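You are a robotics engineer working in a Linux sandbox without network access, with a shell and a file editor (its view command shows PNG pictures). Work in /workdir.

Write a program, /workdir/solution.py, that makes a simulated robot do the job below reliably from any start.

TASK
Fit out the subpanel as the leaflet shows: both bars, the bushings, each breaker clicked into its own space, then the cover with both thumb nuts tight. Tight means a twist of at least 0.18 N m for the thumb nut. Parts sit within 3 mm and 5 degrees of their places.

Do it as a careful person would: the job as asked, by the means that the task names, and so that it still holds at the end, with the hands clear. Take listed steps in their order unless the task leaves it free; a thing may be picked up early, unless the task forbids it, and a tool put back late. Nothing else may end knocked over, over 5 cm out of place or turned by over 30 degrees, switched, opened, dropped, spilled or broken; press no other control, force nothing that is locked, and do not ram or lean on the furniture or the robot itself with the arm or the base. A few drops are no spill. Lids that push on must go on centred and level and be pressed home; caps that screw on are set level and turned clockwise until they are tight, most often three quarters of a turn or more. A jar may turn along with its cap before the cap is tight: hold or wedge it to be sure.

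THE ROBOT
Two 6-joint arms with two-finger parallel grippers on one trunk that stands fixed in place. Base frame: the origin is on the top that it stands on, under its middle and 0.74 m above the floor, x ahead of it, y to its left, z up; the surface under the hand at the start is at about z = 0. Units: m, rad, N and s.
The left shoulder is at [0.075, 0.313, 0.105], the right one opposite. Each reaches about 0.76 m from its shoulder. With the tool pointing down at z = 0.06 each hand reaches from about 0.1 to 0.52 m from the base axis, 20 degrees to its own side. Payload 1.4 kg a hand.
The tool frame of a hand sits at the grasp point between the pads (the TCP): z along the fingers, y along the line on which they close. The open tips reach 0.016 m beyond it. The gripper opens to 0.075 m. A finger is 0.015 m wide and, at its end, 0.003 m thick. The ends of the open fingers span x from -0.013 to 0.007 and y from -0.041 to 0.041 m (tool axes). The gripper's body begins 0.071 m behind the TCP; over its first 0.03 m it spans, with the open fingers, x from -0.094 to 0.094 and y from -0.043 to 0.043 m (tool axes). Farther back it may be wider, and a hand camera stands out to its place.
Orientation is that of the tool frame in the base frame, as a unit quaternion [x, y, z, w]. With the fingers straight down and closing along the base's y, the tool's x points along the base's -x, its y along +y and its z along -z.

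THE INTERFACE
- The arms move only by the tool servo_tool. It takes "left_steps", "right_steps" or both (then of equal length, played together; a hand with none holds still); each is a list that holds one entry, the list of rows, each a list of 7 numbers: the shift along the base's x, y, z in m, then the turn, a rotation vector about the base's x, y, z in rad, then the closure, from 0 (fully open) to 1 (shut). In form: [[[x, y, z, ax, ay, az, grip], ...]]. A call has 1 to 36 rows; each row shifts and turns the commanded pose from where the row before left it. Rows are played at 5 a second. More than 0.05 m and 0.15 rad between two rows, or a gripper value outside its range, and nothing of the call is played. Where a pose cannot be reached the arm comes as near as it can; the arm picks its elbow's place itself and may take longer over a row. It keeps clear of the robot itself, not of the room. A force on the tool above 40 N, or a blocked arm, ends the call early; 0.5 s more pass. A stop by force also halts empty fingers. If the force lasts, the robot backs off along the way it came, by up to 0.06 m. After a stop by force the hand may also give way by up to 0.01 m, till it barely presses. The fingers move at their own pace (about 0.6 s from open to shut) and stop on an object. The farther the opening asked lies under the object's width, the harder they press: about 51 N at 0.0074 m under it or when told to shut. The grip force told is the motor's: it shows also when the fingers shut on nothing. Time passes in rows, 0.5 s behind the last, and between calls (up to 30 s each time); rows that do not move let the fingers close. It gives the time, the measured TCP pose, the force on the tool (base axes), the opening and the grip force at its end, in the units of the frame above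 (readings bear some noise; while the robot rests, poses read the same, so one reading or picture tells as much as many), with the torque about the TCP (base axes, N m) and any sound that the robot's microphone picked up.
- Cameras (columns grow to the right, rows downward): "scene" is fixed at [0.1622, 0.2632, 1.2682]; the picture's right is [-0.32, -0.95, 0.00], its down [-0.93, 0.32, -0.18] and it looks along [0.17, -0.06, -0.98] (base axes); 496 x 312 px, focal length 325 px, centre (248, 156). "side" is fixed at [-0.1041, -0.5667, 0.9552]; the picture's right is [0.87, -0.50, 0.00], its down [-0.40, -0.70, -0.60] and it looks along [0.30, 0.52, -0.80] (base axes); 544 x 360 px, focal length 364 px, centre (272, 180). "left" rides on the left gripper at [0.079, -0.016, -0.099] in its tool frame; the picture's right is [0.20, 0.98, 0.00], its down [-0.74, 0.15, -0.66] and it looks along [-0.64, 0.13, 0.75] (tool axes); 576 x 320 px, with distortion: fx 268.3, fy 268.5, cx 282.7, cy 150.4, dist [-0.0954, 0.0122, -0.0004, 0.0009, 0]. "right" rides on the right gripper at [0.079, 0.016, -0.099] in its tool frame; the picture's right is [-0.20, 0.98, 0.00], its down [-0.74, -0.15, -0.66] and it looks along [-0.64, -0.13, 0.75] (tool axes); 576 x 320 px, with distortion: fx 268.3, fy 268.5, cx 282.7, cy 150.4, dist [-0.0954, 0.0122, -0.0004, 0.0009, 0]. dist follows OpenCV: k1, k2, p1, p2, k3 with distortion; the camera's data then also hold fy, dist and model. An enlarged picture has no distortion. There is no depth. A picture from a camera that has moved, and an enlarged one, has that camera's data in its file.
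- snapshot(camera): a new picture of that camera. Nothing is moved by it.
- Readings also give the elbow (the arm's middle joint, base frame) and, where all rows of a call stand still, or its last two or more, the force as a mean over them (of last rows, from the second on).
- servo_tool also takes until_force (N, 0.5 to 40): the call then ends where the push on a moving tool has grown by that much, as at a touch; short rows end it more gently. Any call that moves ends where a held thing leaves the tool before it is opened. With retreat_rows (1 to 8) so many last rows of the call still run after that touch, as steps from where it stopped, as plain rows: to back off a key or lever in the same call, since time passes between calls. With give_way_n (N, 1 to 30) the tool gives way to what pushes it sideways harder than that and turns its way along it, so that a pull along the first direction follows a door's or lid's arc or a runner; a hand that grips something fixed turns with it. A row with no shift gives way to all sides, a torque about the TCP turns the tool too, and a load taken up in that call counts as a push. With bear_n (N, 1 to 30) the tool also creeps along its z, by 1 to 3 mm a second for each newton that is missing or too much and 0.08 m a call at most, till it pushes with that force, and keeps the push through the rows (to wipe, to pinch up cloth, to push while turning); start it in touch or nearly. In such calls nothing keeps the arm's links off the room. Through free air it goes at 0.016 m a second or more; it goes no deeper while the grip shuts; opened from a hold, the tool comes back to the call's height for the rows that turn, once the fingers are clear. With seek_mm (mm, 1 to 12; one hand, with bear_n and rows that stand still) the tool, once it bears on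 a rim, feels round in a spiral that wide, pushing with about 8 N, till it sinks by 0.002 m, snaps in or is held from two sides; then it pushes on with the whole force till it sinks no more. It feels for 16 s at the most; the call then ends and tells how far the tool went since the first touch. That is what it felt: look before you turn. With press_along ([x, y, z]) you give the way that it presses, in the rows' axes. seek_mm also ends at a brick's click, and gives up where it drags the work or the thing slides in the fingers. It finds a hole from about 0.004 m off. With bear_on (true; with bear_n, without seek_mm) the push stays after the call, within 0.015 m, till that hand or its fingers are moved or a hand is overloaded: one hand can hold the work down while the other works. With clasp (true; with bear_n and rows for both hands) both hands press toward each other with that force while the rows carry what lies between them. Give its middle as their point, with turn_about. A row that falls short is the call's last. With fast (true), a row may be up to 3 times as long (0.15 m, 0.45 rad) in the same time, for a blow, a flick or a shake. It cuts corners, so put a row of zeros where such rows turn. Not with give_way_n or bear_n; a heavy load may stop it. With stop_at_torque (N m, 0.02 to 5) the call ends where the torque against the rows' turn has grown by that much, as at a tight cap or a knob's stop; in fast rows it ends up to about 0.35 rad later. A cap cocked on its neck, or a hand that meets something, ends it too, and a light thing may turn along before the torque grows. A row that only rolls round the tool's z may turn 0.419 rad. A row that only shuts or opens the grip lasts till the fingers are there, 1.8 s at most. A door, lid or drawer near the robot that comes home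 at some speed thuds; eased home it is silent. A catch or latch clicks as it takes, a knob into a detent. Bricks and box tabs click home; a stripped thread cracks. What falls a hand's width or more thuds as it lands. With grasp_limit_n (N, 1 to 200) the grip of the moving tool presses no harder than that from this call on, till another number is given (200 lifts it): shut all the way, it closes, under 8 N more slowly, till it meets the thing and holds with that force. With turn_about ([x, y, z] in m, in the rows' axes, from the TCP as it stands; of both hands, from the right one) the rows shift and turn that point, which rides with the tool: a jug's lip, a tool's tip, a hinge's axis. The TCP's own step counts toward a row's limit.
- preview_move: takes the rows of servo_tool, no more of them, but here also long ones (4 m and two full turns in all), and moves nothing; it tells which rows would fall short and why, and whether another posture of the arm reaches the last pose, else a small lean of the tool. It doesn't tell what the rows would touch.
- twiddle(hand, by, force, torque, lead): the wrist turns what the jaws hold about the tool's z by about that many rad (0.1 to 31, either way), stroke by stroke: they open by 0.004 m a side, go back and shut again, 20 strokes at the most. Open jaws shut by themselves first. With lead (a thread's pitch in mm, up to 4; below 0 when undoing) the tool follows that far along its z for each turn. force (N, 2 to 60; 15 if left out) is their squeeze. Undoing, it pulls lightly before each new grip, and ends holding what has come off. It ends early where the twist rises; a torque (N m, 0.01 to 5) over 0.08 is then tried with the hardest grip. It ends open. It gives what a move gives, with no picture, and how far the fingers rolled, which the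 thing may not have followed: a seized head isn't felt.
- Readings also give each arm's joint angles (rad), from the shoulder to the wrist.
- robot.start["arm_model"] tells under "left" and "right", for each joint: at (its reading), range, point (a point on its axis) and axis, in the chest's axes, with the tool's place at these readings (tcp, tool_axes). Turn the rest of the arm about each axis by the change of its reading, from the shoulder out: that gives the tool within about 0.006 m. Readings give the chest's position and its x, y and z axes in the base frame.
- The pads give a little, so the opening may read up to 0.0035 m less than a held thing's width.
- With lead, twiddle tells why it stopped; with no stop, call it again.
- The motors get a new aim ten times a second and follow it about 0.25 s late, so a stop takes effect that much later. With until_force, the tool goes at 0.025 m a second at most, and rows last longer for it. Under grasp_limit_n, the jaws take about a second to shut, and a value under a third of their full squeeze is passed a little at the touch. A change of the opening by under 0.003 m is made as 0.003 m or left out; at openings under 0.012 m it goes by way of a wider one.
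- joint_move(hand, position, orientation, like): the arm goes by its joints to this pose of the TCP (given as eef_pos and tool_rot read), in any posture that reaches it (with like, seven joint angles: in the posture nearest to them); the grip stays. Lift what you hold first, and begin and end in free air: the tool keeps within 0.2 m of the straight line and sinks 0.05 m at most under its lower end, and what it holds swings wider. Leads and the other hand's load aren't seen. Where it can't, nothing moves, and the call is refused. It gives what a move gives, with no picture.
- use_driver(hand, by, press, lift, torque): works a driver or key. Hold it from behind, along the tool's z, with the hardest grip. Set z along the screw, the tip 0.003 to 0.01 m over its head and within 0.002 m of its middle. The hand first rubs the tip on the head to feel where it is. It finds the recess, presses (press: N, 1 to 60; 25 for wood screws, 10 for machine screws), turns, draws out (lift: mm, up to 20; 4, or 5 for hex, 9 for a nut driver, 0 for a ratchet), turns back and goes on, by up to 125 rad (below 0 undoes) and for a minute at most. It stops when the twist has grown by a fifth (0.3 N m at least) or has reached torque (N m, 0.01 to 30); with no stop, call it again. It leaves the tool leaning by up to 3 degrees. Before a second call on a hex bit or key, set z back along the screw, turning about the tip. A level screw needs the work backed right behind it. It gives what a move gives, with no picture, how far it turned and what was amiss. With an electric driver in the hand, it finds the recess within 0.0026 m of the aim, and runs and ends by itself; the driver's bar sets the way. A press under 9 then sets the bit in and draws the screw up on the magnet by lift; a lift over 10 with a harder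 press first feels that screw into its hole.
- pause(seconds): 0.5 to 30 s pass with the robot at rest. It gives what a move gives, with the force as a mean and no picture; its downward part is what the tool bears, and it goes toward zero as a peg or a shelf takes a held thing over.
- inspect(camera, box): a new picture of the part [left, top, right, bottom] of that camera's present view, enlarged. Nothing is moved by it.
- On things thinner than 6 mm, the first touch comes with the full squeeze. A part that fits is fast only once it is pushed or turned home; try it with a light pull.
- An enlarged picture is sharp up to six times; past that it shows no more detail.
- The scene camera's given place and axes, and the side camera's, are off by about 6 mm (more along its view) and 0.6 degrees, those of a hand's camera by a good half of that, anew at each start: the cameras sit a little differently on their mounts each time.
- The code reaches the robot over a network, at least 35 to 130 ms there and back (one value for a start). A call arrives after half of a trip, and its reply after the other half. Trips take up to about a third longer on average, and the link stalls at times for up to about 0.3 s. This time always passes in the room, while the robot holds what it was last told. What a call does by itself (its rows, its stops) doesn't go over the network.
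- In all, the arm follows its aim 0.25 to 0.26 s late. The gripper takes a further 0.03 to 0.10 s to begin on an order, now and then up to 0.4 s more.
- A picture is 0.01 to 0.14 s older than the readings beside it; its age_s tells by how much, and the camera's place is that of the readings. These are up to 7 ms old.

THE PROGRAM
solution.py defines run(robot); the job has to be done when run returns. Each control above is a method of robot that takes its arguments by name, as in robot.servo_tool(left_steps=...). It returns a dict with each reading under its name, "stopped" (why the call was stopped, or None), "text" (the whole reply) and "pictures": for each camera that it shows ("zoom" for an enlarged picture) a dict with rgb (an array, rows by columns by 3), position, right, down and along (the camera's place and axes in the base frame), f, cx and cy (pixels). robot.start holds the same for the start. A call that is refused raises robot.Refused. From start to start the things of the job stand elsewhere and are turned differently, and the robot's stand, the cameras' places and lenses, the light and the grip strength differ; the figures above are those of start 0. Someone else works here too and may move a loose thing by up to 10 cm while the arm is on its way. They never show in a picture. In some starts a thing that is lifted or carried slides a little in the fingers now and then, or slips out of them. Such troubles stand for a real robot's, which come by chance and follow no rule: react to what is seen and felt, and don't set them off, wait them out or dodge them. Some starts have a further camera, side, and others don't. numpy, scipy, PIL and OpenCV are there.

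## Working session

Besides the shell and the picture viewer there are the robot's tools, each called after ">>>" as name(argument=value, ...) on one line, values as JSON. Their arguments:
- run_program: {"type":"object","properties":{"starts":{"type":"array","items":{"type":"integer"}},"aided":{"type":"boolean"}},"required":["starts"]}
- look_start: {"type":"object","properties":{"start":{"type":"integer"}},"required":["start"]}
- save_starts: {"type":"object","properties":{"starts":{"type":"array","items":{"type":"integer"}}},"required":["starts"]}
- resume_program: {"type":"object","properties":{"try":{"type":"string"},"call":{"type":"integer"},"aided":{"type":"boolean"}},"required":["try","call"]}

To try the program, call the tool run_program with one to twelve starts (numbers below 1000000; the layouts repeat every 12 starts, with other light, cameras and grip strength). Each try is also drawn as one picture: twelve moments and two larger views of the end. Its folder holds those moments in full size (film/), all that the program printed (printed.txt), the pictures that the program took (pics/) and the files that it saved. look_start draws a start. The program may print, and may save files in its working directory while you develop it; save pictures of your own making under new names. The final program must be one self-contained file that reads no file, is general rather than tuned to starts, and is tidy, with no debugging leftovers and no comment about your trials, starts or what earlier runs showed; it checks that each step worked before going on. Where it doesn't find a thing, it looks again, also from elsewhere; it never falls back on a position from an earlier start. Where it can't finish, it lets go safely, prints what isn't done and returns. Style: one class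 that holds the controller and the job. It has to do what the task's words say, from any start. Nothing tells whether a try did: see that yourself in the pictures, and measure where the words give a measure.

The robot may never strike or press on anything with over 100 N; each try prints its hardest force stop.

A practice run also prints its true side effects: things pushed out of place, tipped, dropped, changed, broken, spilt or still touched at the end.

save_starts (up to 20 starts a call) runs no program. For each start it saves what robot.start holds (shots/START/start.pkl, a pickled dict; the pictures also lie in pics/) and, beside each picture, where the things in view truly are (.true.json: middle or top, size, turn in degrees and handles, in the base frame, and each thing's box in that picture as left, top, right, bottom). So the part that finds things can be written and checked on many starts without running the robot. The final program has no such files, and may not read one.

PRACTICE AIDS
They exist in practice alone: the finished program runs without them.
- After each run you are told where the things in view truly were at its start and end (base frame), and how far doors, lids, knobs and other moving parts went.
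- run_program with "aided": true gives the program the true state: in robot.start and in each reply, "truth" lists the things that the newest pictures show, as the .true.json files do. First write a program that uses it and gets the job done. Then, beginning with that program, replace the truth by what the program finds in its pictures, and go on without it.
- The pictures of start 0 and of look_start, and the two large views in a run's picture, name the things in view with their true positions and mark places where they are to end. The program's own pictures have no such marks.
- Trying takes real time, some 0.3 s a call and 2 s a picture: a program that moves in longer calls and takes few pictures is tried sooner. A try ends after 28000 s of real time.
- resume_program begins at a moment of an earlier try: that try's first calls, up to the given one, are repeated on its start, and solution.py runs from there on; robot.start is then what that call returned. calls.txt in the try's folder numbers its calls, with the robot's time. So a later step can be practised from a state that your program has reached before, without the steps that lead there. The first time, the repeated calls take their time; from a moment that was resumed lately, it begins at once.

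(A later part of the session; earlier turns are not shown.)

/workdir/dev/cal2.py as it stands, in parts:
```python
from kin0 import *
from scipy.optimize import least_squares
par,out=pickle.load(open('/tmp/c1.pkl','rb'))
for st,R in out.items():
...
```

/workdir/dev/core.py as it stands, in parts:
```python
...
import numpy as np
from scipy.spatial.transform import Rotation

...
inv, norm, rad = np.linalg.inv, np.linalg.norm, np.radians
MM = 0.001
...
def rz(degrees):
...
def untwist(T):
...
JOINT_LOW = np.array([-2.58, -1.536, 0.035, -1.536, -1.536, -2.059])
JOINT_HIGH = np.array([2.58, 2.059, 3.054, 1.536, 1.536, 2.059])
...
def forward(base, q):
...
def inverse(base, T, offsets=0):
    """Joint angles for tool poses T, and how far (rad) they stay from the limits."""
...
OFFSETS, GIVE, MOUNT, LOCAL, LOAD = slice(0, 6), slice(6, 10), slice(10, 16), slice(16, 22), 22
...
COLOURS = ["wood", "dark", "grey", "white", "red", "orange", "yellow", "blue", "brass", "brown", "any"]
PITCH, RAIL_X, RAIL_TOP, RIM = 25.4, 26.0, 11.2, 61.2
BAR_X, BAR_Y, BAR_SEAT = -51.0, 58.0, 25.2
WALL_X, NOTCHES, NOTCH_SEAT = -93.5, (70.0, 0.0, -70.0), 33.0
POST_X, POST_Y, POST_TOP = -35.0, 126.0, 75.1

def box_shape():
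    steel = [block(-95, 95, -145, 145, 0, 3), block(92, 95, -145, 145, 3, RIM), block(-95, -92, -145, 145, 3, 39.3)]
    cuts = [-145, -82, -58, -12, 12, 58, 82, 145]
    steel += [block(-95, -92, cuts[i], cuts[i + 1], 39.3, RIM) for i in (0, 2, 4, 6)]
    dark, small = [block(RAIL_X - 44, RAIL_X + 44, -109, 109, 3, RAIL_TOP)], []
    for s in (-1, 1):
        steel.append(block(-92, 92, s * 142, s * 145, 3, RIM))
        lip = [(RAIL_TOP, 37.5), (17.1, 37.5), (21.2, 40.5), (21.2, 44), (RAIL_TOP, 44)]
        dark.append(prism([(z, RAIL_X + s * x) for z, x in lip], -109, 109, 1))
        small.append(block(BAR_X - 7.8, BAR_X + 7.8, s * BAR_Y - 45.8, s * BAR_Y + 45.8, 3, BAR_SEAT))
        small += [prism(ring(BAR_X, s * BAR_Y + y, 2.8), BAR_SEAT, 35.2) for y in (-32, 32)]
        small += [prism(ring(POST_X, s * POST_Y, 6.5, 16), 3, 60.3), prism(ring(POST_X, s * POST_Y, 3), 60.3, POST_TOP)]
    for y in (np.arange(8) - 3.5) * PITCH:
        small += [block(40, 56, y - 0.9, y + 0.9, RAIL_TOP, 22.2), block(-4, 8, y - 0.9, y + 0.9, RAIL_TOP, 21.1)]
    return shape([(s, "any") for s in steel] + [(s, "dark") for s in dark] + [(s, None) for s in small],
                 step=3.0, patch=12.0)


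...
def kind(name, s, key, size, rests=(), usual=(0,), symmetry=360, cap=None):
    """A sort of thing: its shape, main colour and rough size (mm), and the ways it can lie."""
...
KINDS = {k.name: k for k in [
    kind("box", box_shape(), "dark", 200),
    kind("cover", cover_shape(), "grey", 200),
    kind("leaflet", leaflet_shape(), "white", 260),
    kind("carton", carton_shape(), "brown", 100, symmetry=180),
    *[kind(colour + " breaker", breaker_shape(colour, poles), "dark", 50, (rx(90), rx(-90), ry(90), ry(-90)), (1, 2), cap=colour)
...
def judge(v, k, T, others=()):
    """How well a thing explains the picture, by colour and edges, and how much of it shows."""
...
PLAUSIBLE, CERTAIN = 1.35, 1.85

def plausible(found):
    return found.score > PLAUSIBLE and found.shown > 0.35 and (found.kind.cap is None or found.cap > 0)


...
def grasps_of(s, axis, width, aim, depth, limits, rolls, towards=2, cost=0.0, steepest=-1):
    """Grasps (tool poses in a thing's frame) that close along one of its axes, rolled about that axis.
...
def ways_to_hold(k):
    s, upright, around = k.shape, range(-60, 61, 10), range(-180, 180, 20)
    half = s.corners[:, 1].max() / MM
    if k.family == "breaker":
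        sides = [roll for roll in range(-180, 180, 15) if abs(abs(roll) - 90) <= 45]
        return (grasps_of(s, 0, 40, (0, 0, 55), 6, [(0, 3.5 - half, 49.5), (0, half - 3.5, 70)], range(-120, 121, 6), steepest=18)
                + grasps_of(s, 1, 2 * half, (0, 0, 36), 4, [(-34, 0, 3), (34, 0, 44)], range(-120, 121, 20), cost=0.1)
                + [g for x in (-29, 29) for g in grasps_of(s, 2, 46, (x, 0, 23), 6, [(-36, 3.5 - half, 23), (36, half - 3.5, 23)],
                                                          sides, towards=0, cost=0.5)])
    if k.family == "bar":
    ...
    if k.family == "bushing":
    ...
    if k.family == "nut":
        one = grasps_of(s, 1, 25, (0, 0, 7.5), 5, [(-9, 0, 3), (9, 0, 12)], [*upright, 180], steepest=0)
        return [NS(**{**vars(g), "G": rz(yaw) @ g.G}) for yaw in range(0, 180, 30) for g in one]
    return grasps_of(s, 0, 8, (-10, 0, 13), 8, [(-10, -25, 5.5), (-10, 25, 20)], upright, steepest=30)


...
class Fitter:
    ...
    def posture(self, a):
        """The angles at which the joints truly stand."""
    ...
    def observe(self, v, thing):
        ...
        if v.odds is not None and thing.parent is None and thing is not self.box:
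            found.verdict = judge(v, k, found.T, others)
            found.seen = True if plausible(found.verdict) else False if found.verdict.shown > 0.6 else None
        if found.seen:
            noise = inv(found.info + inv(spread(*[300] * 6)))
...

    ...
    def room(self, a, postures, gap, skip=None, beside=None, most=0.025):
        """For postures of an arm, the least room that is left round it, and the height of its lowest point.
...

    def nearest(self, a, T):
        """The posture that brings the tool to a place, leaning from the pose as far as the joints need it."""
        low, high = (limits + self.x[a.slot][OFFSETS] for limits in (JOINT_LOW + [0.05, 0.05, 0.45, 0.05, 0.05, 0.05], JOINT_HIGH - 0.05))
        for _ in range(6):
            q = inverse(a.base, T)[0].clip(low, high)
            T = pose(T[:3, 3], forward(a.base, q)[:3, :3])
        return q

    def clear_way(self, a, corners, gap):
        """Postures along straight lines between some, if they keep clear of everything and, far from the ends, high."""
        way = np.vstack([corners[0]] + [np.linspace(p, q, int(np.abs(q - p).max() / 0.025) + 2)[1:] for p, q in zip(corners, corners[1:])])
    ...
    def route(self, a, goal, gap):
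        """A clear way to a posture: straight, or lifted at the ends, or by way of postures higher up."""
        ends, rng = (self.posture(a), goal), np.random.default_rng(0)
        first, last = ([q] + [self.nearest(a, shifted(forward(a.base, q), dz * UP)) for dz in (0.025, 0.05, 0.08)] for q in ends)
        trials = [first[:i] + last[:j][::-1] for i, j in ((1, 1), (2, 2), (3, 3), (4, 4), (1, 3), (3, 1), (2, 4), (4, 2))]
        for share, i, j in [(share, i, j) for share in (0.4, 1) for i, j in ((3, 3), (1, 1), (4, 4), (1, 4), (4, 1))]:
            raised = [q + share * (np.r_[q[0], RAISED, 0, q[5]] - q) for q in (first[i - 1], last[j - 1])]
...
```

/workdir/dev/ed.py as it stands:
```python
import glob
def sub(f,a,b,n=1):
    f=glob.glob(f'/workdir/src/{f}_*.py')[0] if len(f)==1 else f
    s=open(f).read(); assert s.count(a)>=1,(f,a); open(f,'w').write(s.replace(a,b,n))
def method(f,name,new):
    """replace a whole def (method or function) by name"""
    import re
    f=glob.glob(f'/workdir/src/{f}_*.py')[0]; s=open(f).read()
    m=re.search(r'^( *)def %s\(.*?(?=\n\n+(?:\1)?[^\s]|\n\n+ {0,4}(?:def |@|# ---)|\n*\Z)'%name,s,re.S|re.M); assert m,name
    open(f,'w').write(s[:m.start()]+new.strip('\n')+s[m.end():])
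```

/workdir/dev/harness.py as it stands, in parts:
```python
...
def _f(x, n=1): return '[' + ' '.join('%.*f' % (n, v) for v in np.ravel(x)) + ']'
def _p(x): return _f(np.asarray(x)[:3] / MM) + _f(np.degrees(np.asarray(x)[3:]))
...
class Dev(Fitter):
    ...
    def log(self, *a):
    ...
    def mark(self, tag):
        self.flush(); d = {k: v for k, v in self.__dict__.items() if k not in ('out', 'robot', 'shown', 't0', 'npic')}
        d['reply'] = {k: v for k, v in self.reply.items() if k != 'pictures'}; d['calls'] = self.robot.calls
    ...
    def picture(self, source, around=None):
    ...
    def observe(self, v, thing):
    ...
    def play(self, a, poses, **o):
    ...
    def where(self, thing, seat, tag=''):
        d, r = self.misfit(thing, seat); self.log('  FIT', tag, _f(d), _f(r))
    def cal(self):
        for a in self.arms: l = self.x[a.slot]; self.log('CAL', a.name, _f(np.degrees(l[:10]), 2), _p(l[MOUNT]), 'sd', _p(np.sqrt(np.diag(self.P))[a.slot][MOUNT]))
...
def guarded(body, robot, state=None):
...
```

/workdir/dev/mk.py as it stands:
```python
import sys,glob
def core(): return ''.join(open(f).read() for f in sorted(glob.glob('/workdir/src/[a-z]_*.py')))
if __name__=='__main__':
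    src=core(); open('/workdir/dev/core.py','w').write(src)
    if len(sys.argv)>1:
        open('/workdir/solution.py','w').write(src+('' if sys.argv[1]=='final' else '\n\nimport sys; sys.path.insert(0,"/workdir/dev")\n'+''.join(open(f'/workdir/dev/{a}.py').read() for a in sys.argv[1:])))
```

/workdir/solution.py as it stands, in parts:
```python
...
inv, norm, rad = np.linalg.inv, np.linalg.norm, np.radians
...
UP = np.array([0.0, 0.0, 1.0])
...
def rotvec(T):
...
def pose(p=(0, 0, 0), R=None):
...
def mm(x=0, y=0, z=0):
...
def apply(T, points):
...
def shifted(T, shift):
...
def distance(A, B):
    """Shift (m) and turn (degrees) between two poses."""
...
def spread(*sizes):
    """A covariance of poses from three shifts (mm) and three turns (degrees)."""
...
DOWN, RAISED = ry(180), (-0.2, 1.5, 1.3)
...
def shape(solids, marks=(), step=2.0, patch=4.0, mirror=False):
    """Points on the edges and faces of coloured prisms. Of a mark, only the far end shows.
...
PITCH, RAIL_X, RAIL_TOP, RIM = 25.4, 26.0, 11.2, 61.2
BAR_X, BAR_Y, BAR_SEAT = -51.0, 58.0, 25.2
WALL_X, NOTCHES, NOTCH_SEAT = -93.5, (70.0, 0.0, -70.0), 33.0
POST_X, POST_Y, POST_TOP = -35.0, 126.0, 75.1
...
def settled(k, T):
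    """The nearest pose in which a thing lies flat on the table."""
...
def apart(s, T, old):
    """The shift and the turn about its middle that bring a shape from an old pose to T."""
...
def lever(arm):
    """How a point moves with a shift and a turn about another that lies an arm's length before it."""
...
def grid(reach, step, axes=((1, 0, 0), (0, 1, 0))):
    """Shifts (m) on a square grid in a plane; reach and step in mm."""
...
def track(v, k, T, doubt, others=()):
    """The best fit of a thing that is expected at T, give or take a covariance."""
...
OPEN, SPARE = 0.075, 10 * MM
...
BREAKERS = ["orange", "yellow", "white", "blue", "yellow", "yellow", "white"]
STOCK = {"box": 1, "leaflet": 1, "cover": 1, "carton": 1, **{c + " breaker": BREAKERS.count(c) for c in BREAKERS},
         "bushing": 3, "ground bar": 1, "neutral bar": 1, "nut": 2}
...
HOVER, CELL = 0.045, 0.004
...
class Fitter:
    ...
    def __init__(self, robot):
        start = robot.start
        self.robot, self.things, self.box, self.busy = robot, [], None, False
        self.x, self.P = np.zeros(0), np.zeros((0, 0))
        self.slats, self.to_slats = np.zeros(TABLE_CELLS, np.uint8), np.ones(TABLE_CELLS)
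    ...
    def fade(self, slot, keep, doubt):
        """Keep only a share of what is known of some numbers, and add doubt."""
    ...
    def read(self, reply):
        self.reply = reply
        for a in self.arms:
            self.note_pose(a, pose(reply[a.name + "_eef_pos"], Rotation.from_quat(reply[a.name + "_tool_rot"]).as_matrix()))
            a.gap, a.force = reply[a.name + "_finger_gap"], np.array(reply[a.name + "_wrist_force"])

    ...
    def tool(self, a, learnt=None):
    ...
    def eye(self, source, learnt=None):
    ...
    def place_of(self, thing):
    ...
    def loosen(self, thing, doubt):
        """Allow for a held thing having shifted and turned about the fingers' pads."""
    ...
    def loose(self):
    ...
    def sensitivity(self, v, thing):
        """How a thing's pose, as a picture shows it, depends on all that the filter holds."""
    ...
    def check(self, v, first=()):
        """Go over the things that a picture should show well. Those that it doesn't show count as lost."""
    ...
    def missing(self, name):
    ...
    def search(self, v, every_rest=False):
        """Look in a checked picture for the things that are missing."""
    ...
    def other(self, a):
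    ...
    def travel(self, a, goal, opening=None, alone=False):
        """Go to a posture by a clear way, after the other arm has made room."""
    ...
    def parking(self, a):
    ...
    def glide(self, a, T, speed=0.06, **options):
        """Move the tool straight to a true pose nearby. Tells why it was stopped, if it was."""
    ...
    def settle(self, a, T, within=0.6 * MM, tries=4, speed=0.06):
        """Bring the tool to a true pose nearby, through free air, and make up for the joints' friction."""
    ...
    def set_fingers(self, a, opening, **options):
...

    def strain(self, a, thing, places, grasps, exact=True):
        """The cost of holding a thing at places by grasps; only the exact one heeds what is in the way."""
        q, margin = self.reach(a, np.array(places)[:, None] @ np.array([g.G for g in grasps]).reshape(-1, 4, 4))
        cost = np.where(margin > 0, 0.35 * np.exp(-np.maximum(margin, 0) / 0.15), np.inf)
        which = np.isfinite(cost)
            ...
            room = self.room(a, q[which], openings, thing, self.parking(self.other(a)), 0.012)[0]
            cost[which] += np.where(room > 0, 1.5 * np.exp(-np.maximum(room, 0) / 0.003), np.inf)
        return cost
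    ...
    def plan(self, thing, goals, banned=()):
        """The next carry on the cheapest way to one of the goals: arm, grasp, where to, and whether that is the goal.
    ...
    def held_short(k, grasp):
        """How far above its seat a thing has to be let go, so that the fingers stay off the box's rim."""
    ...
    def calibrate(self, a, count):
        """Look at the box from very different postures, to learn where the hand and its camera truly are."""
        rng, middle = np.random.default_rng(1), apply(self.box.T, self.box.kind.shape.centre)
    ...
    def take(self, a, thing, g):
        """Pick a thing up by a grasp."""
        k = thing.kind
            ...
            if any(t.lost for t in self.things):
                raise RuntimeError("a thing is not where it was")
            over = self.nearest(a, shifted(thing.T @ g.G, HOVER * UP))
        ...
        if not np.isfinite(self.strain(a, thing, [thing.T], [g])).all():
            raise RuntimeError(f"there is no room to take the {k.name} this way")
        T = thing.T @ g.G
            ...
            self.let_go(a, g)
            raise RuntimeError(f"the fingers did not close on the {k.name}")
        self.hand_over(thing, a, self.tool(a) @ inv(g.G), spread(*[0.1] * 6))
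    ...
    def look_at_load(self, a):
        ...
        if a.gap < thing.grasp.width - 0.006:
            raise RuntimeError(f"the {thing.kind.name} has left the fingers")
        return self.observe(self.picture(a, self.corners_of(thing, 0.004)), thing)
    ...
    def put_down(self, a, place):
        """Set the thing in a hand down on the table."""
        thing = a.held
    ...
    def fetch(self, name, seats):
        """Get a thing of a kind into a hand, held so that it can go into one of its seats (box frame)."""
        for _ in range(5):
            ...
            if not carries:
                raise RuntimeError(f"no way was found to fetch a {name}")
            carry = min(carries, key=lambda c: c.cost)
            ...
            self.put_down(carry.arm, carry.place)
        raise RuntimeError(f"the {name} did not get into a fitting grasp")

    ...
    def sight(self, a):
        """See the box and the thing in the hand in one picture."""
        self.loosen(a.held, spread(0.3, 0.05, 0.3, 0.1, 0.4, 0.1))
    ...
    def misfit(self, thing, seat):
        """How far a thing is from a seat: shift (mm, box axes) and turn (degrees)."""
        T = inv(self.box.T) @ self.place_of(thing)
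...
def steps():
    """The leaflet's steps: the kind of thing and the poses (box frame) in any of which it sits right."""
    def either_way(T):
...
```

View /workdir/v/a.png

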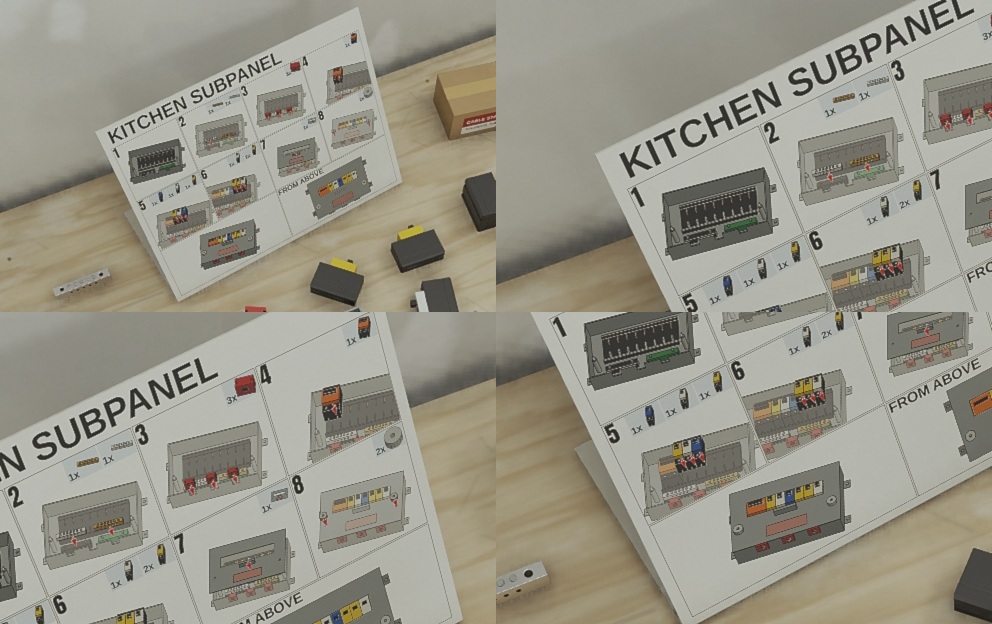

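```bash
cd /workdir/dev; cat > /tmp/e1.py <<'E'
import sys; sys.path.insert(0,'/workdir/dev')
from ed import *
sub('b','25.4, 26.0, 11.2, 61.2','25.4, 26.0, 12.0, 62.0')
sub('b','-51.0, 58.0, 25.2','-51.0, 58.0, 26.0')
sub('b','(70.0, 0.0, -70.0), 33.0','(70.0, 0.0, -70.0), 36.0')
sub('b','126.0, 75.1','126.0, 76.0')
sub('b','39.3','40',5); sub('b','(17.1, 37.5), (21.2, 40.5), (21.2, 44)','(18, 37.5), (22, 40.5), (22, 44)')
sub('b','BAR_SEAT, 35.2','BAR_SEAT, 36'); sub('b','60.3','61',5); sub('b','22.2)','23)'); sub('b','21.1)','22)')
sub('a','from scipy.spatial','from scipy.optimize import least_squares\nfrom scipy.spatial')
method('g','nearest','''
    def nearest(self, a, T):
        """The posture that brings the tool to a place, leaning from the pose as far as the joints need it."""
        offsets, q = self.x[a.slot][OFFSETS], inverse(a.base, T)[0]
        low, high = JOINT_LOW + offsets + [0.05, 0.05, 0.45, 0.05, 0.05, 0.05], JOINT_HIGH + offsets - 0.05
        if (q > low).all() and (q < high).all():
            return q
        return least_squares(lambda q: untwist(inv(T) @ forward(a.base, q)) * np.repeat([60, 1], 3),
                             q.clip(low + 0.01, high - 0.01), bounds=(low, high), max_nfev=30).x
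''')
sub('g','''        ends, rng = (self.posture(a), goal), np.random.default_rng(0)
''','''        ends, rng = (self.posture(a), goal), np.random.default_rng(0)
        if self.room(a, goal[None], gap)[0][0] < -2 * MM:
            raise RuntimeError(f"the {a.name} arm has no room where it is to go")
''')
sub('f','''            found.verdict = judge(v, k, found.T, others)
            found.seen = True if plausible(found.verdict) else False if found.verdict.shown > 0.6 else None
''','''            found.verdict = judge(v, k, found.T, others)
            found.seen = True if plausible(found.verdict, -0.4) else False if found.verdict.shown > 0.6 else None
''')
method('d','plausible','''
def plausible(found, cap=0.0):
    return found.score > PLAUSIBLE and found.shown > 0.35 and (found.kind.cap is None or found.cap > cap)
''')
sub('e','''        one = grasps_of(s, 1, 25, (0, 0, 7.5), 5, [(-9, 0, 3), (9, 0, 12)], [*upright, 180], steepest=0)
        return [NS(**{**vars(g), "G": rz(yaw) @ g.G}) for yaw in range(0, 180, 30) for g in one]''',
'''        one = grasps_of(s, 1, 25, (0, 0, 7.5), 4, [(-9, 0, 4), (9, 0, 11)], [*upright, 180], steepest=0)
        for g in one:
            g.G[:2, 3] *= np.isinf(g.fitting)
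        return [NS(**{**vars(g), "G": rz(yaw) @ g.G}) for yaw in range(0, 180, 30) for g in one]''')
E
python3 /tmp/e1.py; python3 mk.py; python3 - <<'E'
import sys; sys.path.insert(0,'/workdir/dev')
from core import *
for k in KINDS.values(): print(k.name,len(k.grasps),sum(np.isfinite(g.fitting) for g in k.grasps))
for g in KINDS['nut'].grasps[:30]:
    if np.isfinite(g.fitting): print(g.G.round(4),g.cost)
E
cat t_plan.py; sed -n 1,12p ../runs/012_start13/calls.txt | cut -c1-200
```

```text
box 0 0
cover 20 14
leaflet 0 0
carton 0 0
orange breaker 76 14
yellow breaker 78 14
blue breaker 78 14
white breaker 78 14
bushing 192 60
ground bar 64 14
neutral bar 64 14
nut 168 12
[[-1.    0.    0.    0.  ]
 [ 0.    1.    0.    0.  ]
 [ 0.    0.   -1.    0.02]
 [ 0.    0.    0.    1.  ]] 0.0
[[ 1.    0.    0.    0.  ]
 [ 0.   -1.    0.    0.  ]
 [ 0.    0.   -1.    0.02]
 [ 0.    0.    0.    1.  ]] 0.0
# offline: survey from saved mosaics, then plan and route the whole job kinematically
from dl import *
class Fake:
    def __init__(s,st):
        s.L=load(st); s.start=pickle.load(open(f'/workdir/shots/{st%12}/start.pkl','rb')); s.tiles=[]
    def inspect(s,camera,box): return {'pictures':{'zoom':s.tiles.pop(0)}}
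def surveyed(st):
    import os
    r=Fake(st); F=Fitter(r); F.scene.lens=view(r.L[0]['pic']).T; c=f'/tmp/sv{st}.pkl'
    if os.path.exists(c):
        th,F.x,F.P,F.slats,F.to_slats=pickle.load(open(c,'rb'))
        F.things=[NS(**{**t,'kind':KINDS[t['kind']]}) for t in th]; F.box=F.things[0]; return F
    for tag in('up','park'):
        P=[l for l in r.L if l['tag']==tag]; F.read(P[0]['last']); r.tiles=[l['pic'] for l in P]
        v=F.picture(F.scene); F.check(v); F.search(v)
    print(st,'missing',[n for n in STOCK if F.missing(n)],'lost',[t.kind.name for t in F.things if t.lost])
    F.things=[t for t in F.things if not t.lost]
    pickle.dump(([{**vars(t),'kind':t.kind.name} for t in F.things],F.x,F.P,F.slats,F.to_slats),open(c,'wb')); return F
def put(F,a,q): F.note_pose(a,F.reading_for(a,q))
if __name__=='__main__':
  for st in map(int,sys.argv[1:]) if sys.argv[1:] else STARTS:
    t0=time.time(); F=surveyed(st); t1=time.time(); out=[]; tp=0
    for a in F.arms: put(F,a,F.parking(a))
    def go(a,T,gap):
        b=F.other(a); put(F,b,F.parking(b)); a.gap=gap; q=F.nearest(a,shifted(T,HOVER*UP))
        try: F.route(a,q,gap)
        except RuntimeError as e: out.append('NOWAY')
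        put(F,a,q)
    for name,seats in steps():
        goals=[F.box.T@s for s in seats]; opts=[t for t in F.loose() if t.kind.name==name]
        if not opts: out.append(name+' none'); continue
        s=''.join(w[0] for w in name.split())+':'
        for _ in range(5):
            t=time.time(); cs=[c for c in(F.plan(th,goals) for th in opts) if c]; tp+=time.time()-t
            if not cs: s+='NOPLAN'; F.hand_over(opts[0],F.box,goals[0],spread(*[1]*6)); break
            c=min(cs,key=lambda c:c.cost); th=c.thing; opts=[th]; a=c.arm; g=c.grasp; lean=lambda T:'%.0f'%np.degrees(np.arccos(np.clip(-T[2,2],-1,1)))
            s+='%s%d%s(%s>%s)'%(a.name[0],g.axis,'*%.1f'%g.cost if g.odd else '',lean(th.T@g.G),lean(c.place@g.G))
            go(a,th.T@g.G,g.opening); F.hand_over(th,a,F.tool(a)@inv(g.G),spread(*[1]*6)); th.grasp=g
            go(a,shifted(c.place,(F.held_short(th.kind,g) if c.final else 0)*UP)@g.G,g.width); F.hand_over(th,F.box if c.final else None,c.place,spread(*[1]*6)); a.gap=g.opening
            if c.final: break
        out.append(s)
    print(st,'plan %.0f all %.0f'%(tp,time.time()-t1),' '.join(o for o in out if '*' in o or 'NO' in o),flush=True)
1 0.1 s inspect
2 0.2 s inspect
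3 0.3 s inspect
4 0.4 s inspect
5 0.5 s inspect
6 0.6 s inspect
7 0.7 s inspect
8 0.8 s inspect
9 0.9 s inspect
10 15.4 s servo_tool
11 20.1 s servo_tool
12 20.2 s inspect
```

```bash
cd /workdir; cat > src/h_job.py <<'E'

    # ------------------------------------------------------------ getting to know the room

    def look(self, source, first=(), every_rest=False):
        v = self.picture(source)
        self.check(v, first)
        if source is self.scene or self.lacking(STOCK):
            self.search(v, every_rest)
        return v

    def lacking(self, names):
        """Whether a thing was lost from its place, or one of these kinds is still to be found."""
        return any(t.lost for t in self.things) or any(self.missing(name) for name in names if name != "carton")

    def survey(self, names):
        """Look over the table from above until these kinds are found, with the arms out of the way if need be."""
        for swing in (None, 1.9, 0.6, 2.45, -0.3):
            for a in self.arms if swing is not None else ():
                if not a.held:
                    self.travel(a, np.r_[np.sign(a.base[1]) * swing, RAISED, 0, 0], alone=True)
            self.look(self.scene, every_rest=swing is not None and self.busy)
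            if not self.lacking(names):
                break

    def viewpoints(self, a, point):
        """Postures with plenty of room, from which a hand's camera sees a point well."""
        azimuth, rng = np.arctan2(*(point[:2] - a.base)[::-1]), np.random.default_rng(1)
        Q = rng.uniform([azimuth - 0.9, -0.5, 0.9, 0.2, -0.8, -1.9], [azimuth + 0.9, 0.9, 2.2, 1.45, 0.8, 1.9], (30000, 6))
        x, y, z = apply(inv(forward(a.base, Q) @ a.lens), point[None])[:, 0].T
        Q = Q[(z > 0.2) & (z < 0.38) & (np.abs(x / z) < 0.35) & (np.abs(y / z + 0.15) < 0.15) & (np.abs(Q[:, 0]) < 2.4)][:200]
        if not len(Q):
            return Q
        room, lowest = self.room(a, Q, OPEN, beside=self.parking(self.other(a)), most=0.05)
        return Q[(room > 0.04) & (lowest > 0.12)]

    def calibrate(self, a, count):
        """Look at the box from very different postures, to learn where the hand and its camera truly are."""
        Q, used = self.viewpoints(a, apply(self.box.T, self.box.kind.shape.centre)), []
        for n in range(count):
            far = np.min([norm((Q - q) * [1, 1.5, 1.5, 1.5, 1.5, 0.7], axis=1) for q in used], 0) if used else np.zeros(len(Q))
            used.append(Q[(far - 0.2 * np.abs(Q - self.posture(a)).max(1)).argmax()])
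            self.travel(a, used[-1])
            self.look(a) if n > 1 else self.check(self.picture(a))

    def sweep(self, names):
        """Go over the table with the hands' cameras, from where a thing was last seen, until these kinds are found."""
        start = next((self.place_of(t)[:3, 3] for t in self.things if t.lost), self.box.T[:3, 3]) * [1, 1, 0]
        points = [p for p in grid(1600, 170) + start if -0.15 < p[0] < 0.72 and abs(p[1] - self.box.T[1, 3]) < 0.75]
        for point in sorted(points, key=lambda p: norm(p - start)):
            a = min(self.arms, key=lambda a: abs(norm(point[:2] - a.base) - 0.38) + 0.1 * (norm(a.q - self.parking(a)) < 0.3))
            Q = self.viewpoints(a, point)
            if len(Q) and not a.held and any(map(self.missing, names)):
                steep = (forward(a.base, Q) @ a.lens)[:, 2, 2]
                self.travel(a, Q[(steep + 0.15 * np.abs(Q - self.posture(a)).max(1)).argmin()])
                self.look(a, every_rest=self.busy)

    # ------------------------------------------------------------ taking and putting down

    def hover(self, a, T, opening=None):
        self.travel(a, self.nearest(a, shifted(T, HOVER * UP)), opening)

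    def rise(self, a, height=HOVER):
        self.settle(a, forward(a.base, self.nearest(a, shifted(self.tool(a), height * UP))), 5 * MM, speed=0.08)

    def corners_of(self, thing, grow=0.0):
        s = thing.kind.shape
        return apply(self.place_of(thing), s.corners + grow * np.sign(s.corners - s.centre))

    def look_down(self, a, first=()):
        """Make sure that all lies as it is known to, before the hand goes down."""
        count = len(self.x)
        self.look(a, first)
        if any(t.lost for t in self.things) or len(self.x) > count:
            raise RuntimeError("a thing is not where it was")

    def take(self, a, thing, g):
        """Pick a thing up by a grasp."""
        k = thing.kind
        self.hover(a, thing.T @ g.G, g.opening)
        for _ in range(3):
            self.fade(thing.slot, 1, spread(1, 1, 0, 0, 0, 1.5))
            self.look_down(a, [thing])
            over = self.nearest(a, shifted(thing.T @ g.G, HOVER * UP))
            shift, angle = distance(self.tool(a), forward(a.base, over))
            if shift < 0.008 and angle < 6:
                break
            self.travel(a, over)
        if k.name != "cover":
            self.observe(self.picture(a, self.corners_of(thing, 0.004)), thing)
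        T = thing.T @ g.G
        self.banned.append((a, T))
        if not np.isfinite(self.strain(a, thing, [thing.T], [g], slack=1.0)).all():
            raise RuntimeError(f"there is no room to take the {k.name} this way")
        self.settle(a, shifted(T, 0.022 * UP), 2.5 * MM, 2, 0.08)
        self.settle(a, shifted(T, 0.006 * UP), 1.5 * MM, 2)
        self.settle(a, T, 1.0 * MM, 2)
        self.set_fingers(a, 0.0)
        if not g.width - 0.005 < a.gap < g.opening - 0.006:
            self.let_go(a, g)
            raise RuntimeError(f"the fingers did not close on the {k.name}")
        self.hand_over(thing, a, self.tool(a) @ inv(g.G), spread(*[0.1] * 6))
        self.loosen(thing, spread(2, 1, 2, 8, 8, 8) if g.odd else spread(1, 0.2, 1, 0.5, 0.8, 0.5))
        thing.grasp = g
        self.banned.pop()
        self.rise(a, 0.03)
        self.look_at_load(a)

    def holds(self, a):
        """Whether the fingers still have their thing between them."""
        if a.held and a.gap < a.held.grasp.width - 0.005:
            a.held.lost = True
            self.hand_over(a.held, None, self.place_of(a.held), spread(*[5] * 6))
        return a.held is not None

    def look_at_load(self, a, v=None):
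        """See how the thing in a hand sits; it may have slid in the fingers."""
        thing = a.held
        if not self.holds(a):
            raise RuntimeError(f"the {thing.kind.name} has left the fingers")
        v = v or self.picture(a, self.corners_of(thing, 0.008))
        self.loosen(thing, spread(0.4, 0.05, 0.4, 0.1, 0.5, 0.1))
        H, place, s = self.sensitivity(v, thing), self.place_of(thing), thing.kind.shape
        L = np.kron(np.eye(2), self.tool(a)[:3, :3]) @ lever(apply(thing.T, s.centre) - [0, 0, 0.01])
        still, slid = (track(v, thing.kind, place, H @ self.P @ H.T + spread(*[0.2] * 6) + L @ doubt @ L.T)
                       for doubt in (0 * SLIDE, SLIDE))
        if slid.match > still.match + 0.08 and slid.count > 0.5 * still.count:
            self.hand_over(thing, a, slid.T, spread(*[0.2] * 6))
            self.loosen(thing, spread(1.5, 0.2, 1.5, 0.5, 3, 0.5))
        return self.observe(v, thing)

    def let_go(self, a, grasp):
        self.set_fingers(a, grasp.opening)
        self.rise(a)

    def carry_to(self, a, place):
        return place @ inv(a.held.T)

    def put_down(self, a, place):
        """Set the thing in a hand down on the table."""
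        thing = a.held
        self.hover(a, self.carry_to(a, place))
        self.look_down(a)
        self.look_at_load(a)
        T = self.carry_to(a, place)
        self.settle(a, shifted(T, 0.010 * UP), 2.0 * MM, 2)
        self.settle(a, shifted(T, 0.003 * UP), 1.2 * MM, 2)
        self.glide(a, shifted(T, -1.0 * MM * UP), 0.02)
        self.hand_over(thing, None, settled(thing.kind, self.place_of(thing)), spread(1.5, 1.5, 0.1, 0.1, 0.1, 2))
        self.let_go(a, thing.grasp)

    def fetch(self, name, seats):
        """Get a thing of a kind into a hand, held so that it can go into one of its seats (box frame)."""
        for _ in range(8):
            goals, held = [self.box.T @ seat for seat in seats], [a.held for a in self.arms if a.held]
            plans = [self.plan(t, goals, self.banned) for t in held or self.loose() if t.kind.name == name]
            carry = min(filter(None, plans), key=lambda c: c.cost, default=None)
            if carry is None:
                self.banned.clear()
                raise RuntimeError(f"no way was found to fetch a {name}")
            if not held:
                self.take(carry.arm, carry.thing, carry.grasp)
            if carry.final:
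                return carry.arm, inv(self.box.T) @ carry.place
            self.put_down(carry.arm, carry.place)
        raise RuntimeError(f"the {name} did not get into a fitting grasp")

    # ------------------------------------------------------------ fitting things into the box

    def held_at(self, a, seat, height, aside=(0, 0)):
        """The tool pose that holds a thing some height over its seat, and aside from it (mm)."""
        return self.box.T @ mm(*aside, height) @ seat @ inv(a.held.T)

    def misfit(self, thing, seat):
        """How far a thing is from a seat: shift (mm, box axes) and turn (degrees)."""
        T = inv(self.box.T) @ self.place_of(thing)
        return (T[:3, 3] - seat[:3, 3]) / MM, np.degrees(rotvec(T @ inv(seat)))

    def sight(self, a):
        """See the box and the thing in the hand in one picture."""
        v = self.picture(a)
        self.observe(v, self.box)
        self.look_at_load(a, v)

    def line_up(self, a, seat, entry):
        """Bring the thing in a hand to just over where it starts to enter its seat, clear of a neighbour."""
        aside = np.array([0, -5 if a.held.kind.cap else 0])
        self.travel(a, self.nearest(a, self.held_at(a, seat, entry + 25, aside)))
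        self.sight(a)
        self.settle(a, self.held_at(a, seat, entry + 6, aside / 2), 2 * MM, 2)
        self.settle(a, self.held_at(a, seat, entry + 3), 1.2 * MM, 2)

    def enter(self, a, seat, entry, height):
        """Lower the thing in a hand to a height (mm) over its seat; where it catches at the entry, try a little aside."""
        for aside in NUDGES:
            self.sight(a)
            self.settle(a, self.held_at(a, seat, entry + 2, aside), 0.6 * MM, 4)
            for force in (8, 10):
                self.glide(a, self.held_at(a, seat, height - 1, aside), 0.015, until_force=force)
                reached = self.misfit(a.held, seat)[0][2]
                if reached < height + 2:
                    return
            if reached < entry - 6:
                return
            self.settle(a, self.held_at(a, seat, entry + 3), 1.5 * MM, 3)
        raise RuntimeError(f"the {a.held.kind.name} does not go in")

    def press(self, a, force):
        """Press straight down up to a force or a snap, and ease off again. Tells whether it snapped."""
        for _ in range(12):
            stopped = self.play(a, [shifted(a.read, -2.5 * MM * UP)])
            if stopped or self.snapped or a.force[2] > force:
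                break
        for _ in range(3):
            if a.force[2] > 5:
                self.play(a, [shifted(a.read, a.force[2] / 3.2 * MM * UP)])
        return self.snapped

    def sits(self, a, thing, seat):
        """See whether a thing that was let go sits in its seat."""
        v = self.picture(a)
        self.observe(v, self.box)
        seen = self.observe(v, thing).seen
        shift, angles = self.misfit(thing, seat)
        return bool(seen) and norm(shift) < 2.2 and norm(angles[:2 if thing.kind.name == "nut" else 3]) < 3.5

    def push_home(self, a, thing, seat):
        """Press a bushing down with the tips of the shut fingers."""
        tips = pose(self.place_of(thing)[:3, 3], self.tool(a)[:3, :3]) @ mm(1, 0, -16)
        tips = shifted(tips, (26 + 6) * MM * UP)
        self.set_fingers(a, 0.0)
        self.settle(a, tips, 1.5 * MM, 3)
        self.glide(a, shifted(tips, -(7 + self.misfit(thing, seat)[0][2]) * MM * UP), 0.015, until_force=15)
        self.press(a, 15)
        self.rise(a)
        self.hand_over(thing, self.box, self.box.T @ seat, spread(0.7, 0.7, 4, 3, 3, 1))

    def install(self, a, seat):
        """Fit the thing in a hand into its seat, let go of it and check it."""
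        thing, k = a.held, a.held.kind
        entry, short = ENTRY[k.family], self.held_short(k, thing.grasp) / MM
        self.line_up(a, seat, entry)
        self.snapped = False
        self.enter(a, seat, entry, short)
        if not short and not self.press(a, 38 if k.cap else 15) and k.cap:
            self.rise(a, 0.02)
            raise RuntimeError(f"the {k.name} did not click in")
        self.hand_over(thing, self.box, self.box.T @ mm(z=short / 2) @ seat, spread(0.7, 0.7, 1.5 + short / 2, 1.5, 1.5, 1))
        self.let_go(a, thing.grasp)
        done = self.sits(a, thing, seat)
        if not done and k.name == "bushing" and norm(self.misfit(thing, seat)[0][:2]) < 3:
            self.push_home(a, thing, seat)
            done = self.sits(a, thing, seat)
        if not done and not k.cap:
            self.hand_over(thing, None, self.place_of(thing), spread(*[2] * 6))
            raise RuntimeError(f"the {k.name} does not sit right")

    # ------------------------------------------------------------ the job

    def recover(self):
        """Get the hands up and clear after a step has gone wrong."""
        for a in self.arms:
            if not self.holds(a) and a.opening < 0.01:
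                self.set_fingers(a, 0.02)
            if self.room(a, self.posture(a)[None], a.gap)[0][0] < 0.005:
                self.glide(a, forward(a.base, self.nearest(a, shifted(self.tool(a), 0.03 * UP))))

    def persist(self, what, work, *arguments):
        """Try a piece of work until it is done. Tells whether it was."""
        self.banned = []
        for attempt in range(10):
            try:
                if attempt:
                    self.recover()
                work(*arguments)
                return True
            except (RuntimeError, np.linalg.LinAlgError, self.robot.Refused) as trouble:
                print(f"{what}: {str(trouble)[:110]}")
        return False

    def prepare(self):
        self.survey(STOCK)
        if self.box is None:
            raise RuntimeError("the box was not found")
        near = min(self.arms, key=lambda a: abs(a.base[1] - self.box.T[1, 3]))
        self.calibrate(self.other(near), 6)
        self.calibrate(near, 8)
        self.busy = True

    def fit_out(self, name, seats):
        self.survey([name])
        if self.missing(name):
            self.sweep([name])
        self.things = [t for t in self.things if not t.lost]
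        self.install(*self.fetch(name, seats))


ENTRY = {"bar": 10, "bushing": RIM - NOTCH_SEAT, "breaker": 11, "cover": POST_TOP - RIM, "nut": POST_TOP - RIM - 2}
NUDGES = [(0, 0), (0, 0), (1.2, 0), (-1.2, 0), (0, -1.2), (0, 1.2)]
SLIDE = spread(3, 0.1, 3, 0.3, 7, 0.3)


def steps():
    """The leaflet's steps: the kind of thing and the poses (box frame) in any of which it sits right."""
    def either_way(T):
        return [T @ rz(90), T @ rz(-90)]
    found = [("neutral bar", either_way(mm(BAR_X, BAR_Y, BAR_SEAT))), ("ground bar", either_way(mm(BAR_X, -BAR_Y, BAR_SEAT)))]
    found += [("bushing", either_way(mm(WALL_X, y, NOTCH_SEAT))) for y in NOTCHES]
    left = 4 * PITCH
    for colour in BREAKERS:
        width = PITCH * (2 if colour == "orange" else 1)
        found.append((colour + " breaker", [mm(RAIL_X, left - width / 2, RAIL_TOP)]))
        left -= width
    return found + [("cover", [mm(z=RIM)])] + [("nut", [mm(POST_X, y, RIM + 2)]) for y in (POST_Y, -POST_Y)]
E
cat > /tmp/e2.py <<'E'
import sys; sys.path.insert(0,'/workdir/dev')
from ed import *
sub('f','''self.robot, self.things, self.box, self.busy = robot, [], None, False
''','''self.robot, self.things, self.box, self.banned = robot, [], None, []
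        self.busy = self.snapped = False
''')
sub('f','''        self.reply = reply
''','''        self.reply = reply
        self.snapped |= "snap" in reply.get("text", "").partition("heard:")[2].split("\\n")[0]
''')
sub('g','def strain(self, a, thing, places, grasps, exact=True):','def strain(self, a, thing, places, grasps, exact=True, slack=0.0):')
sub('g','''        cost = np.where(margin > 0, 0.35''','''        cost = np.where(margin > -0.02 * slack, 0.35''')
sub('g','np.where(room > 0, 1.5','np.where(room > -MM * slack, 1.5')
E
python3 /tmp/e2.py; cd dev
python3 - <<'E'
import sys; sys.path.insert(0,'/workdir/dev')
from ed import *
H='/workdir/dev/harness.py'
sub(H,'''    def cal(self):''','''    def enter(self, a, seat, entry, height):
        self.where(a.held, seat, 'lined'); super().enter(a, seat, entry, height); self.where(a.held, seat, 'entered')
    def press(self, a, force):
        r = super().press(a, force); self.log('  PRESS', r); return r
    def sits(self, a, thing, seat):
        r = super().sits(a, thing, seat); self.where(thing, seat, 'sits %s' % r); return r
    def hand_over(self, thing, parent, place, doubt):
        if parent is thing.parent and parent in self.arms: self.log('  SLID', _p(apart(thing.kind.shape, place, self.place_of(thing))))
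        super().hand_over(thing, parent, place, doubt)
    def adopt(self, v, found):
        self.log('  ADOPT', found.kind.name, _f(found.T[:3, 3] / MM, 0), 'up', _f(found.T[2, :3]), 'score %.2f' % found.score); super().adopt(v, found)
    def recover(self):
        self.log('RECOVER'); super().recover()
    def persist(self, what, work, *args):
        def logged(*a):
            try: work(*a)
            except Exception as e: self.log('!! TROUBLE', what, repr(e)[:300]); raise
        self.log('STEP', what); r = super().persist(what, logged, *args); self.mark('done ' + what if r else 'FAILED ' + what); return r
    def cal(self):''')
sub(H,"'t0', 'npic')}","'t0', 'npic')}")
E
cat > x4.py <<'E'
def body(F):
    F.persist('prepare',F.prepare); F.cal()
    todo=steps()[12:13] if os.getcwd().endswith('start13') else steps()[:13]
    for name,seats in todo:
        if not F.persist(name,F.fit_out,name,seats): return
    a,seat=F.fetch('nut',steps()[13][1]); F.line_up(a,seat,ENTRY['nut']); F.mark('nut lined')
def run(robot): guarded(body,robot)
E
python3 mk.py harness x4; python3 -c "import ast;ast.parse(open('/workdir/solution.py').read())"
```

```text
(no output)
```

>>> run_program(starts=[13,31], aided=true)

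```text
start 13: the program ran to its end; ended at 176 s after 122 calls; force stops 0; side effects: sub nut0 is still touched; picture: runs/013_start13/film.png
truly, at the start (base frame, m): neutral bar middle [0.44, 0.288, 0.008], turned -57.0 degrees; ground bar middle [0.613, 0.47, 0.008], turned 139.0 degrees; cable bushing middle [0.473, 0.183, 0.013], turned 142.0 degrees; cable bushing middle [0.522, -0.051, 0.013], turned 61.0 degrees; cable bushing middle [0.425, 0.155, 0.013], turned -93.0 degrees; subpanel cover middle [0.29, 0.522, 0.019], turned 163.0 degrees; orange double breaker middle [0.315, -0.186, 0.025], turned -23.0 degrees; yellow breaker middle [0.236, -0.352, 0.012], turned -157.0 degrees; white breaker middle [0.44, -0.26, 0.012], turned 21.0 degrees; blue breaker middle [0.131, 0.015, 0.012], turned 39.0 degrees; yellow breaker middle [0.337, -0.294, 0.012], turned 96.0 degrees; yellow breaker middle [0.145, -0.108, 0.012], turned -101.0 degrees; white breaker middle [0.472, 0.064, 0.012], turned 53.0 degrees; thumb nut middle [0.339, -0.101, 0.008], turned 121.0 degrees; thumb nut middle [0.467, -0.026, 0.008], turned 122.0 degrees; cable staple carton middle [0.67, -0.35, 0.035], turned -99.0 degrees
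truly, at the end (base frame, m): neutral bar middle [0.44, 0.288, 0.008], turned -57.0 degrees; ground bar middle [0.613, 0.47, 0.008], turned 139.0 degrees; cable bushing middle [0.473, 0.183, 0.013], turned 142.0 degrees; cable bushing middle [0.522, -0.051, 0.013], turned 61.0 degrees; cable bushing middle [0.425, 0.155, 0.013], turned -93.0 degrees; subpanel cover middle [0.296, 0.149, 0.073], turned -90.0 degrees; orange double breaker middle [0.315, -0.186, 0.025], turned -23.0 degrees; yellow breaker middle [0.236, -0.352, 0.012], turned -157.0 degrees; white breaker middle [0.44, -0.26, 0.012], turned 21.0 degrees; blue breaker middle [0.131, 0.015, 0.012], turned 39.0 degrees; yellow breaker middle [0.337, -0.294, 0.012], turned 96.0 degrees; yellow breaker middle [0.145, -0.108, 0.012], turned -101.0 degrees; white breaker middle [0.472, 0.064, 0.012], turned 53.0 degrees; thumb nut middle [0.264, 0.278, 0.085], turned 121.0 degrees; thumb nut middle [0.467, -0.026, 0.008], turned 122.0 degrees; leaflet middle [0.661, 0.133, 0.133], turned -87.0 degrees

start 31: the program ran to its end; ended at 464 s after 462 calls; force stops 1, the hardest at 70 N; side effects: none; picture: runs/013_start31/film.png
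truly, at the start (base frame, m): neutral bar middle [0.46, 0.076, 0.008], turned -77.0 degrees; ground bar middle [0.568, 0.033, 0.008], turned -15.0 degrees; cable bushing middle [0.497, -0.156, 0.013], turned -54.0 degrees; cable bushing middle [0.5, -0.039, 0.013], turned 124.0 degrees; cable bushing middle [0.446, -0.44, 0.013], turned 162.0 degrees; subpanel cover middle [0.271, 0.075, 0.023], turned -63.0 degrees; orange double breaker middle [0.508, -0.564, 0.025], turned 18.0 degrees; yellow breaker middle [0.439, -0.242, 0.012], turned -168.0 degrees; white breaker middle [0.259, -0.498, 0.012], turned 130.0 degrees; blue breaker middle [0.033, -0.527, 0.012], turned -70.0 degrees; yellow breaker middle [0.373, -0.708, 0.012], turned -1.0 degrees; yellow breaker middle [0.401, -0.555, 0.012], turned -179.0 degrees; white breaker middle [0.093, -0.645, 0.012], turned 59.0 degrees; thumb nut middle [0.216, -0.83, 0.008], turned 142.0 degrees; thumb nut middle [0.378, -0.79, 0.008], turned 18.0 degrees; leaflet middle [0.655, -0.265, 0.133], turned -92.0 degrees
truly, at the end (base frame, m): neutral bar middle [0.244, -0.241, 0.034], turned -90.0 degrees; ground bar middle [0.243, -0.357, 0.034], turned 90.0 degrees; cable bushing middle [0.202, -0.3, 0.049], turned -90.0 degrees; cable bushing middle [0.491, -0.066, 0.008], turned 135.0 degrees; cable bushing middle [0.202, -0.23, 0.049], turned -90.0 degrees; subpanel cover middle [0.271, 0.075, 0.023], turned -63.0 degrees; orange double breaker middle [0.508, -0.564, 0.025], turned 18.0 degrees; yellow breaker middle [0.439, -0.242, 0.012], turned -168.0 degrees; white breaker middle [0.259, -0.498, 0.012], turned 130.0 degrees; blue breaker middle [0.033, -0.527, 0.012], turned -70.0 degrees; yellow breaker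 middle [0.373, -0.708, 0.012], turned -1.0 degrees; yellow breaker middle [0.401, -0.555, 0.012], turned -179.0 degrees; white breaker middle [0.093, -0.645, 0.012], turned 59.0 degrees; thumb nut middle [0.216, -0.83, 0.008], turned 142.0 degrees; thumb nut middle [0.378, -0.79, 0.008], turned 18.0 degrees; leaflet middle [0.655, -0.265, 0.133], turned -92.0 degrees
neutral bar: the right arm was held up on its way: None
neutral bar: the right arm was held up on its way: None
neutral bar: the right arm was held up on its way: None
neutral bar: the right arm was held up on its way: None
bushing: a thing is not where it was
bushing: the right arm was held up on its way: None
bushing: the fingers did not close on the bushing
bushing: the right arm was held up on its way: None
bushing: a thing is not where it was
bushing: a thing is not where it was
bushing: a thing is not where it was
bushing: a thing is not where it was
bushing: a thing is not where it was
bushing: a thing is not where it was
bushing: a thing is not where it was
```

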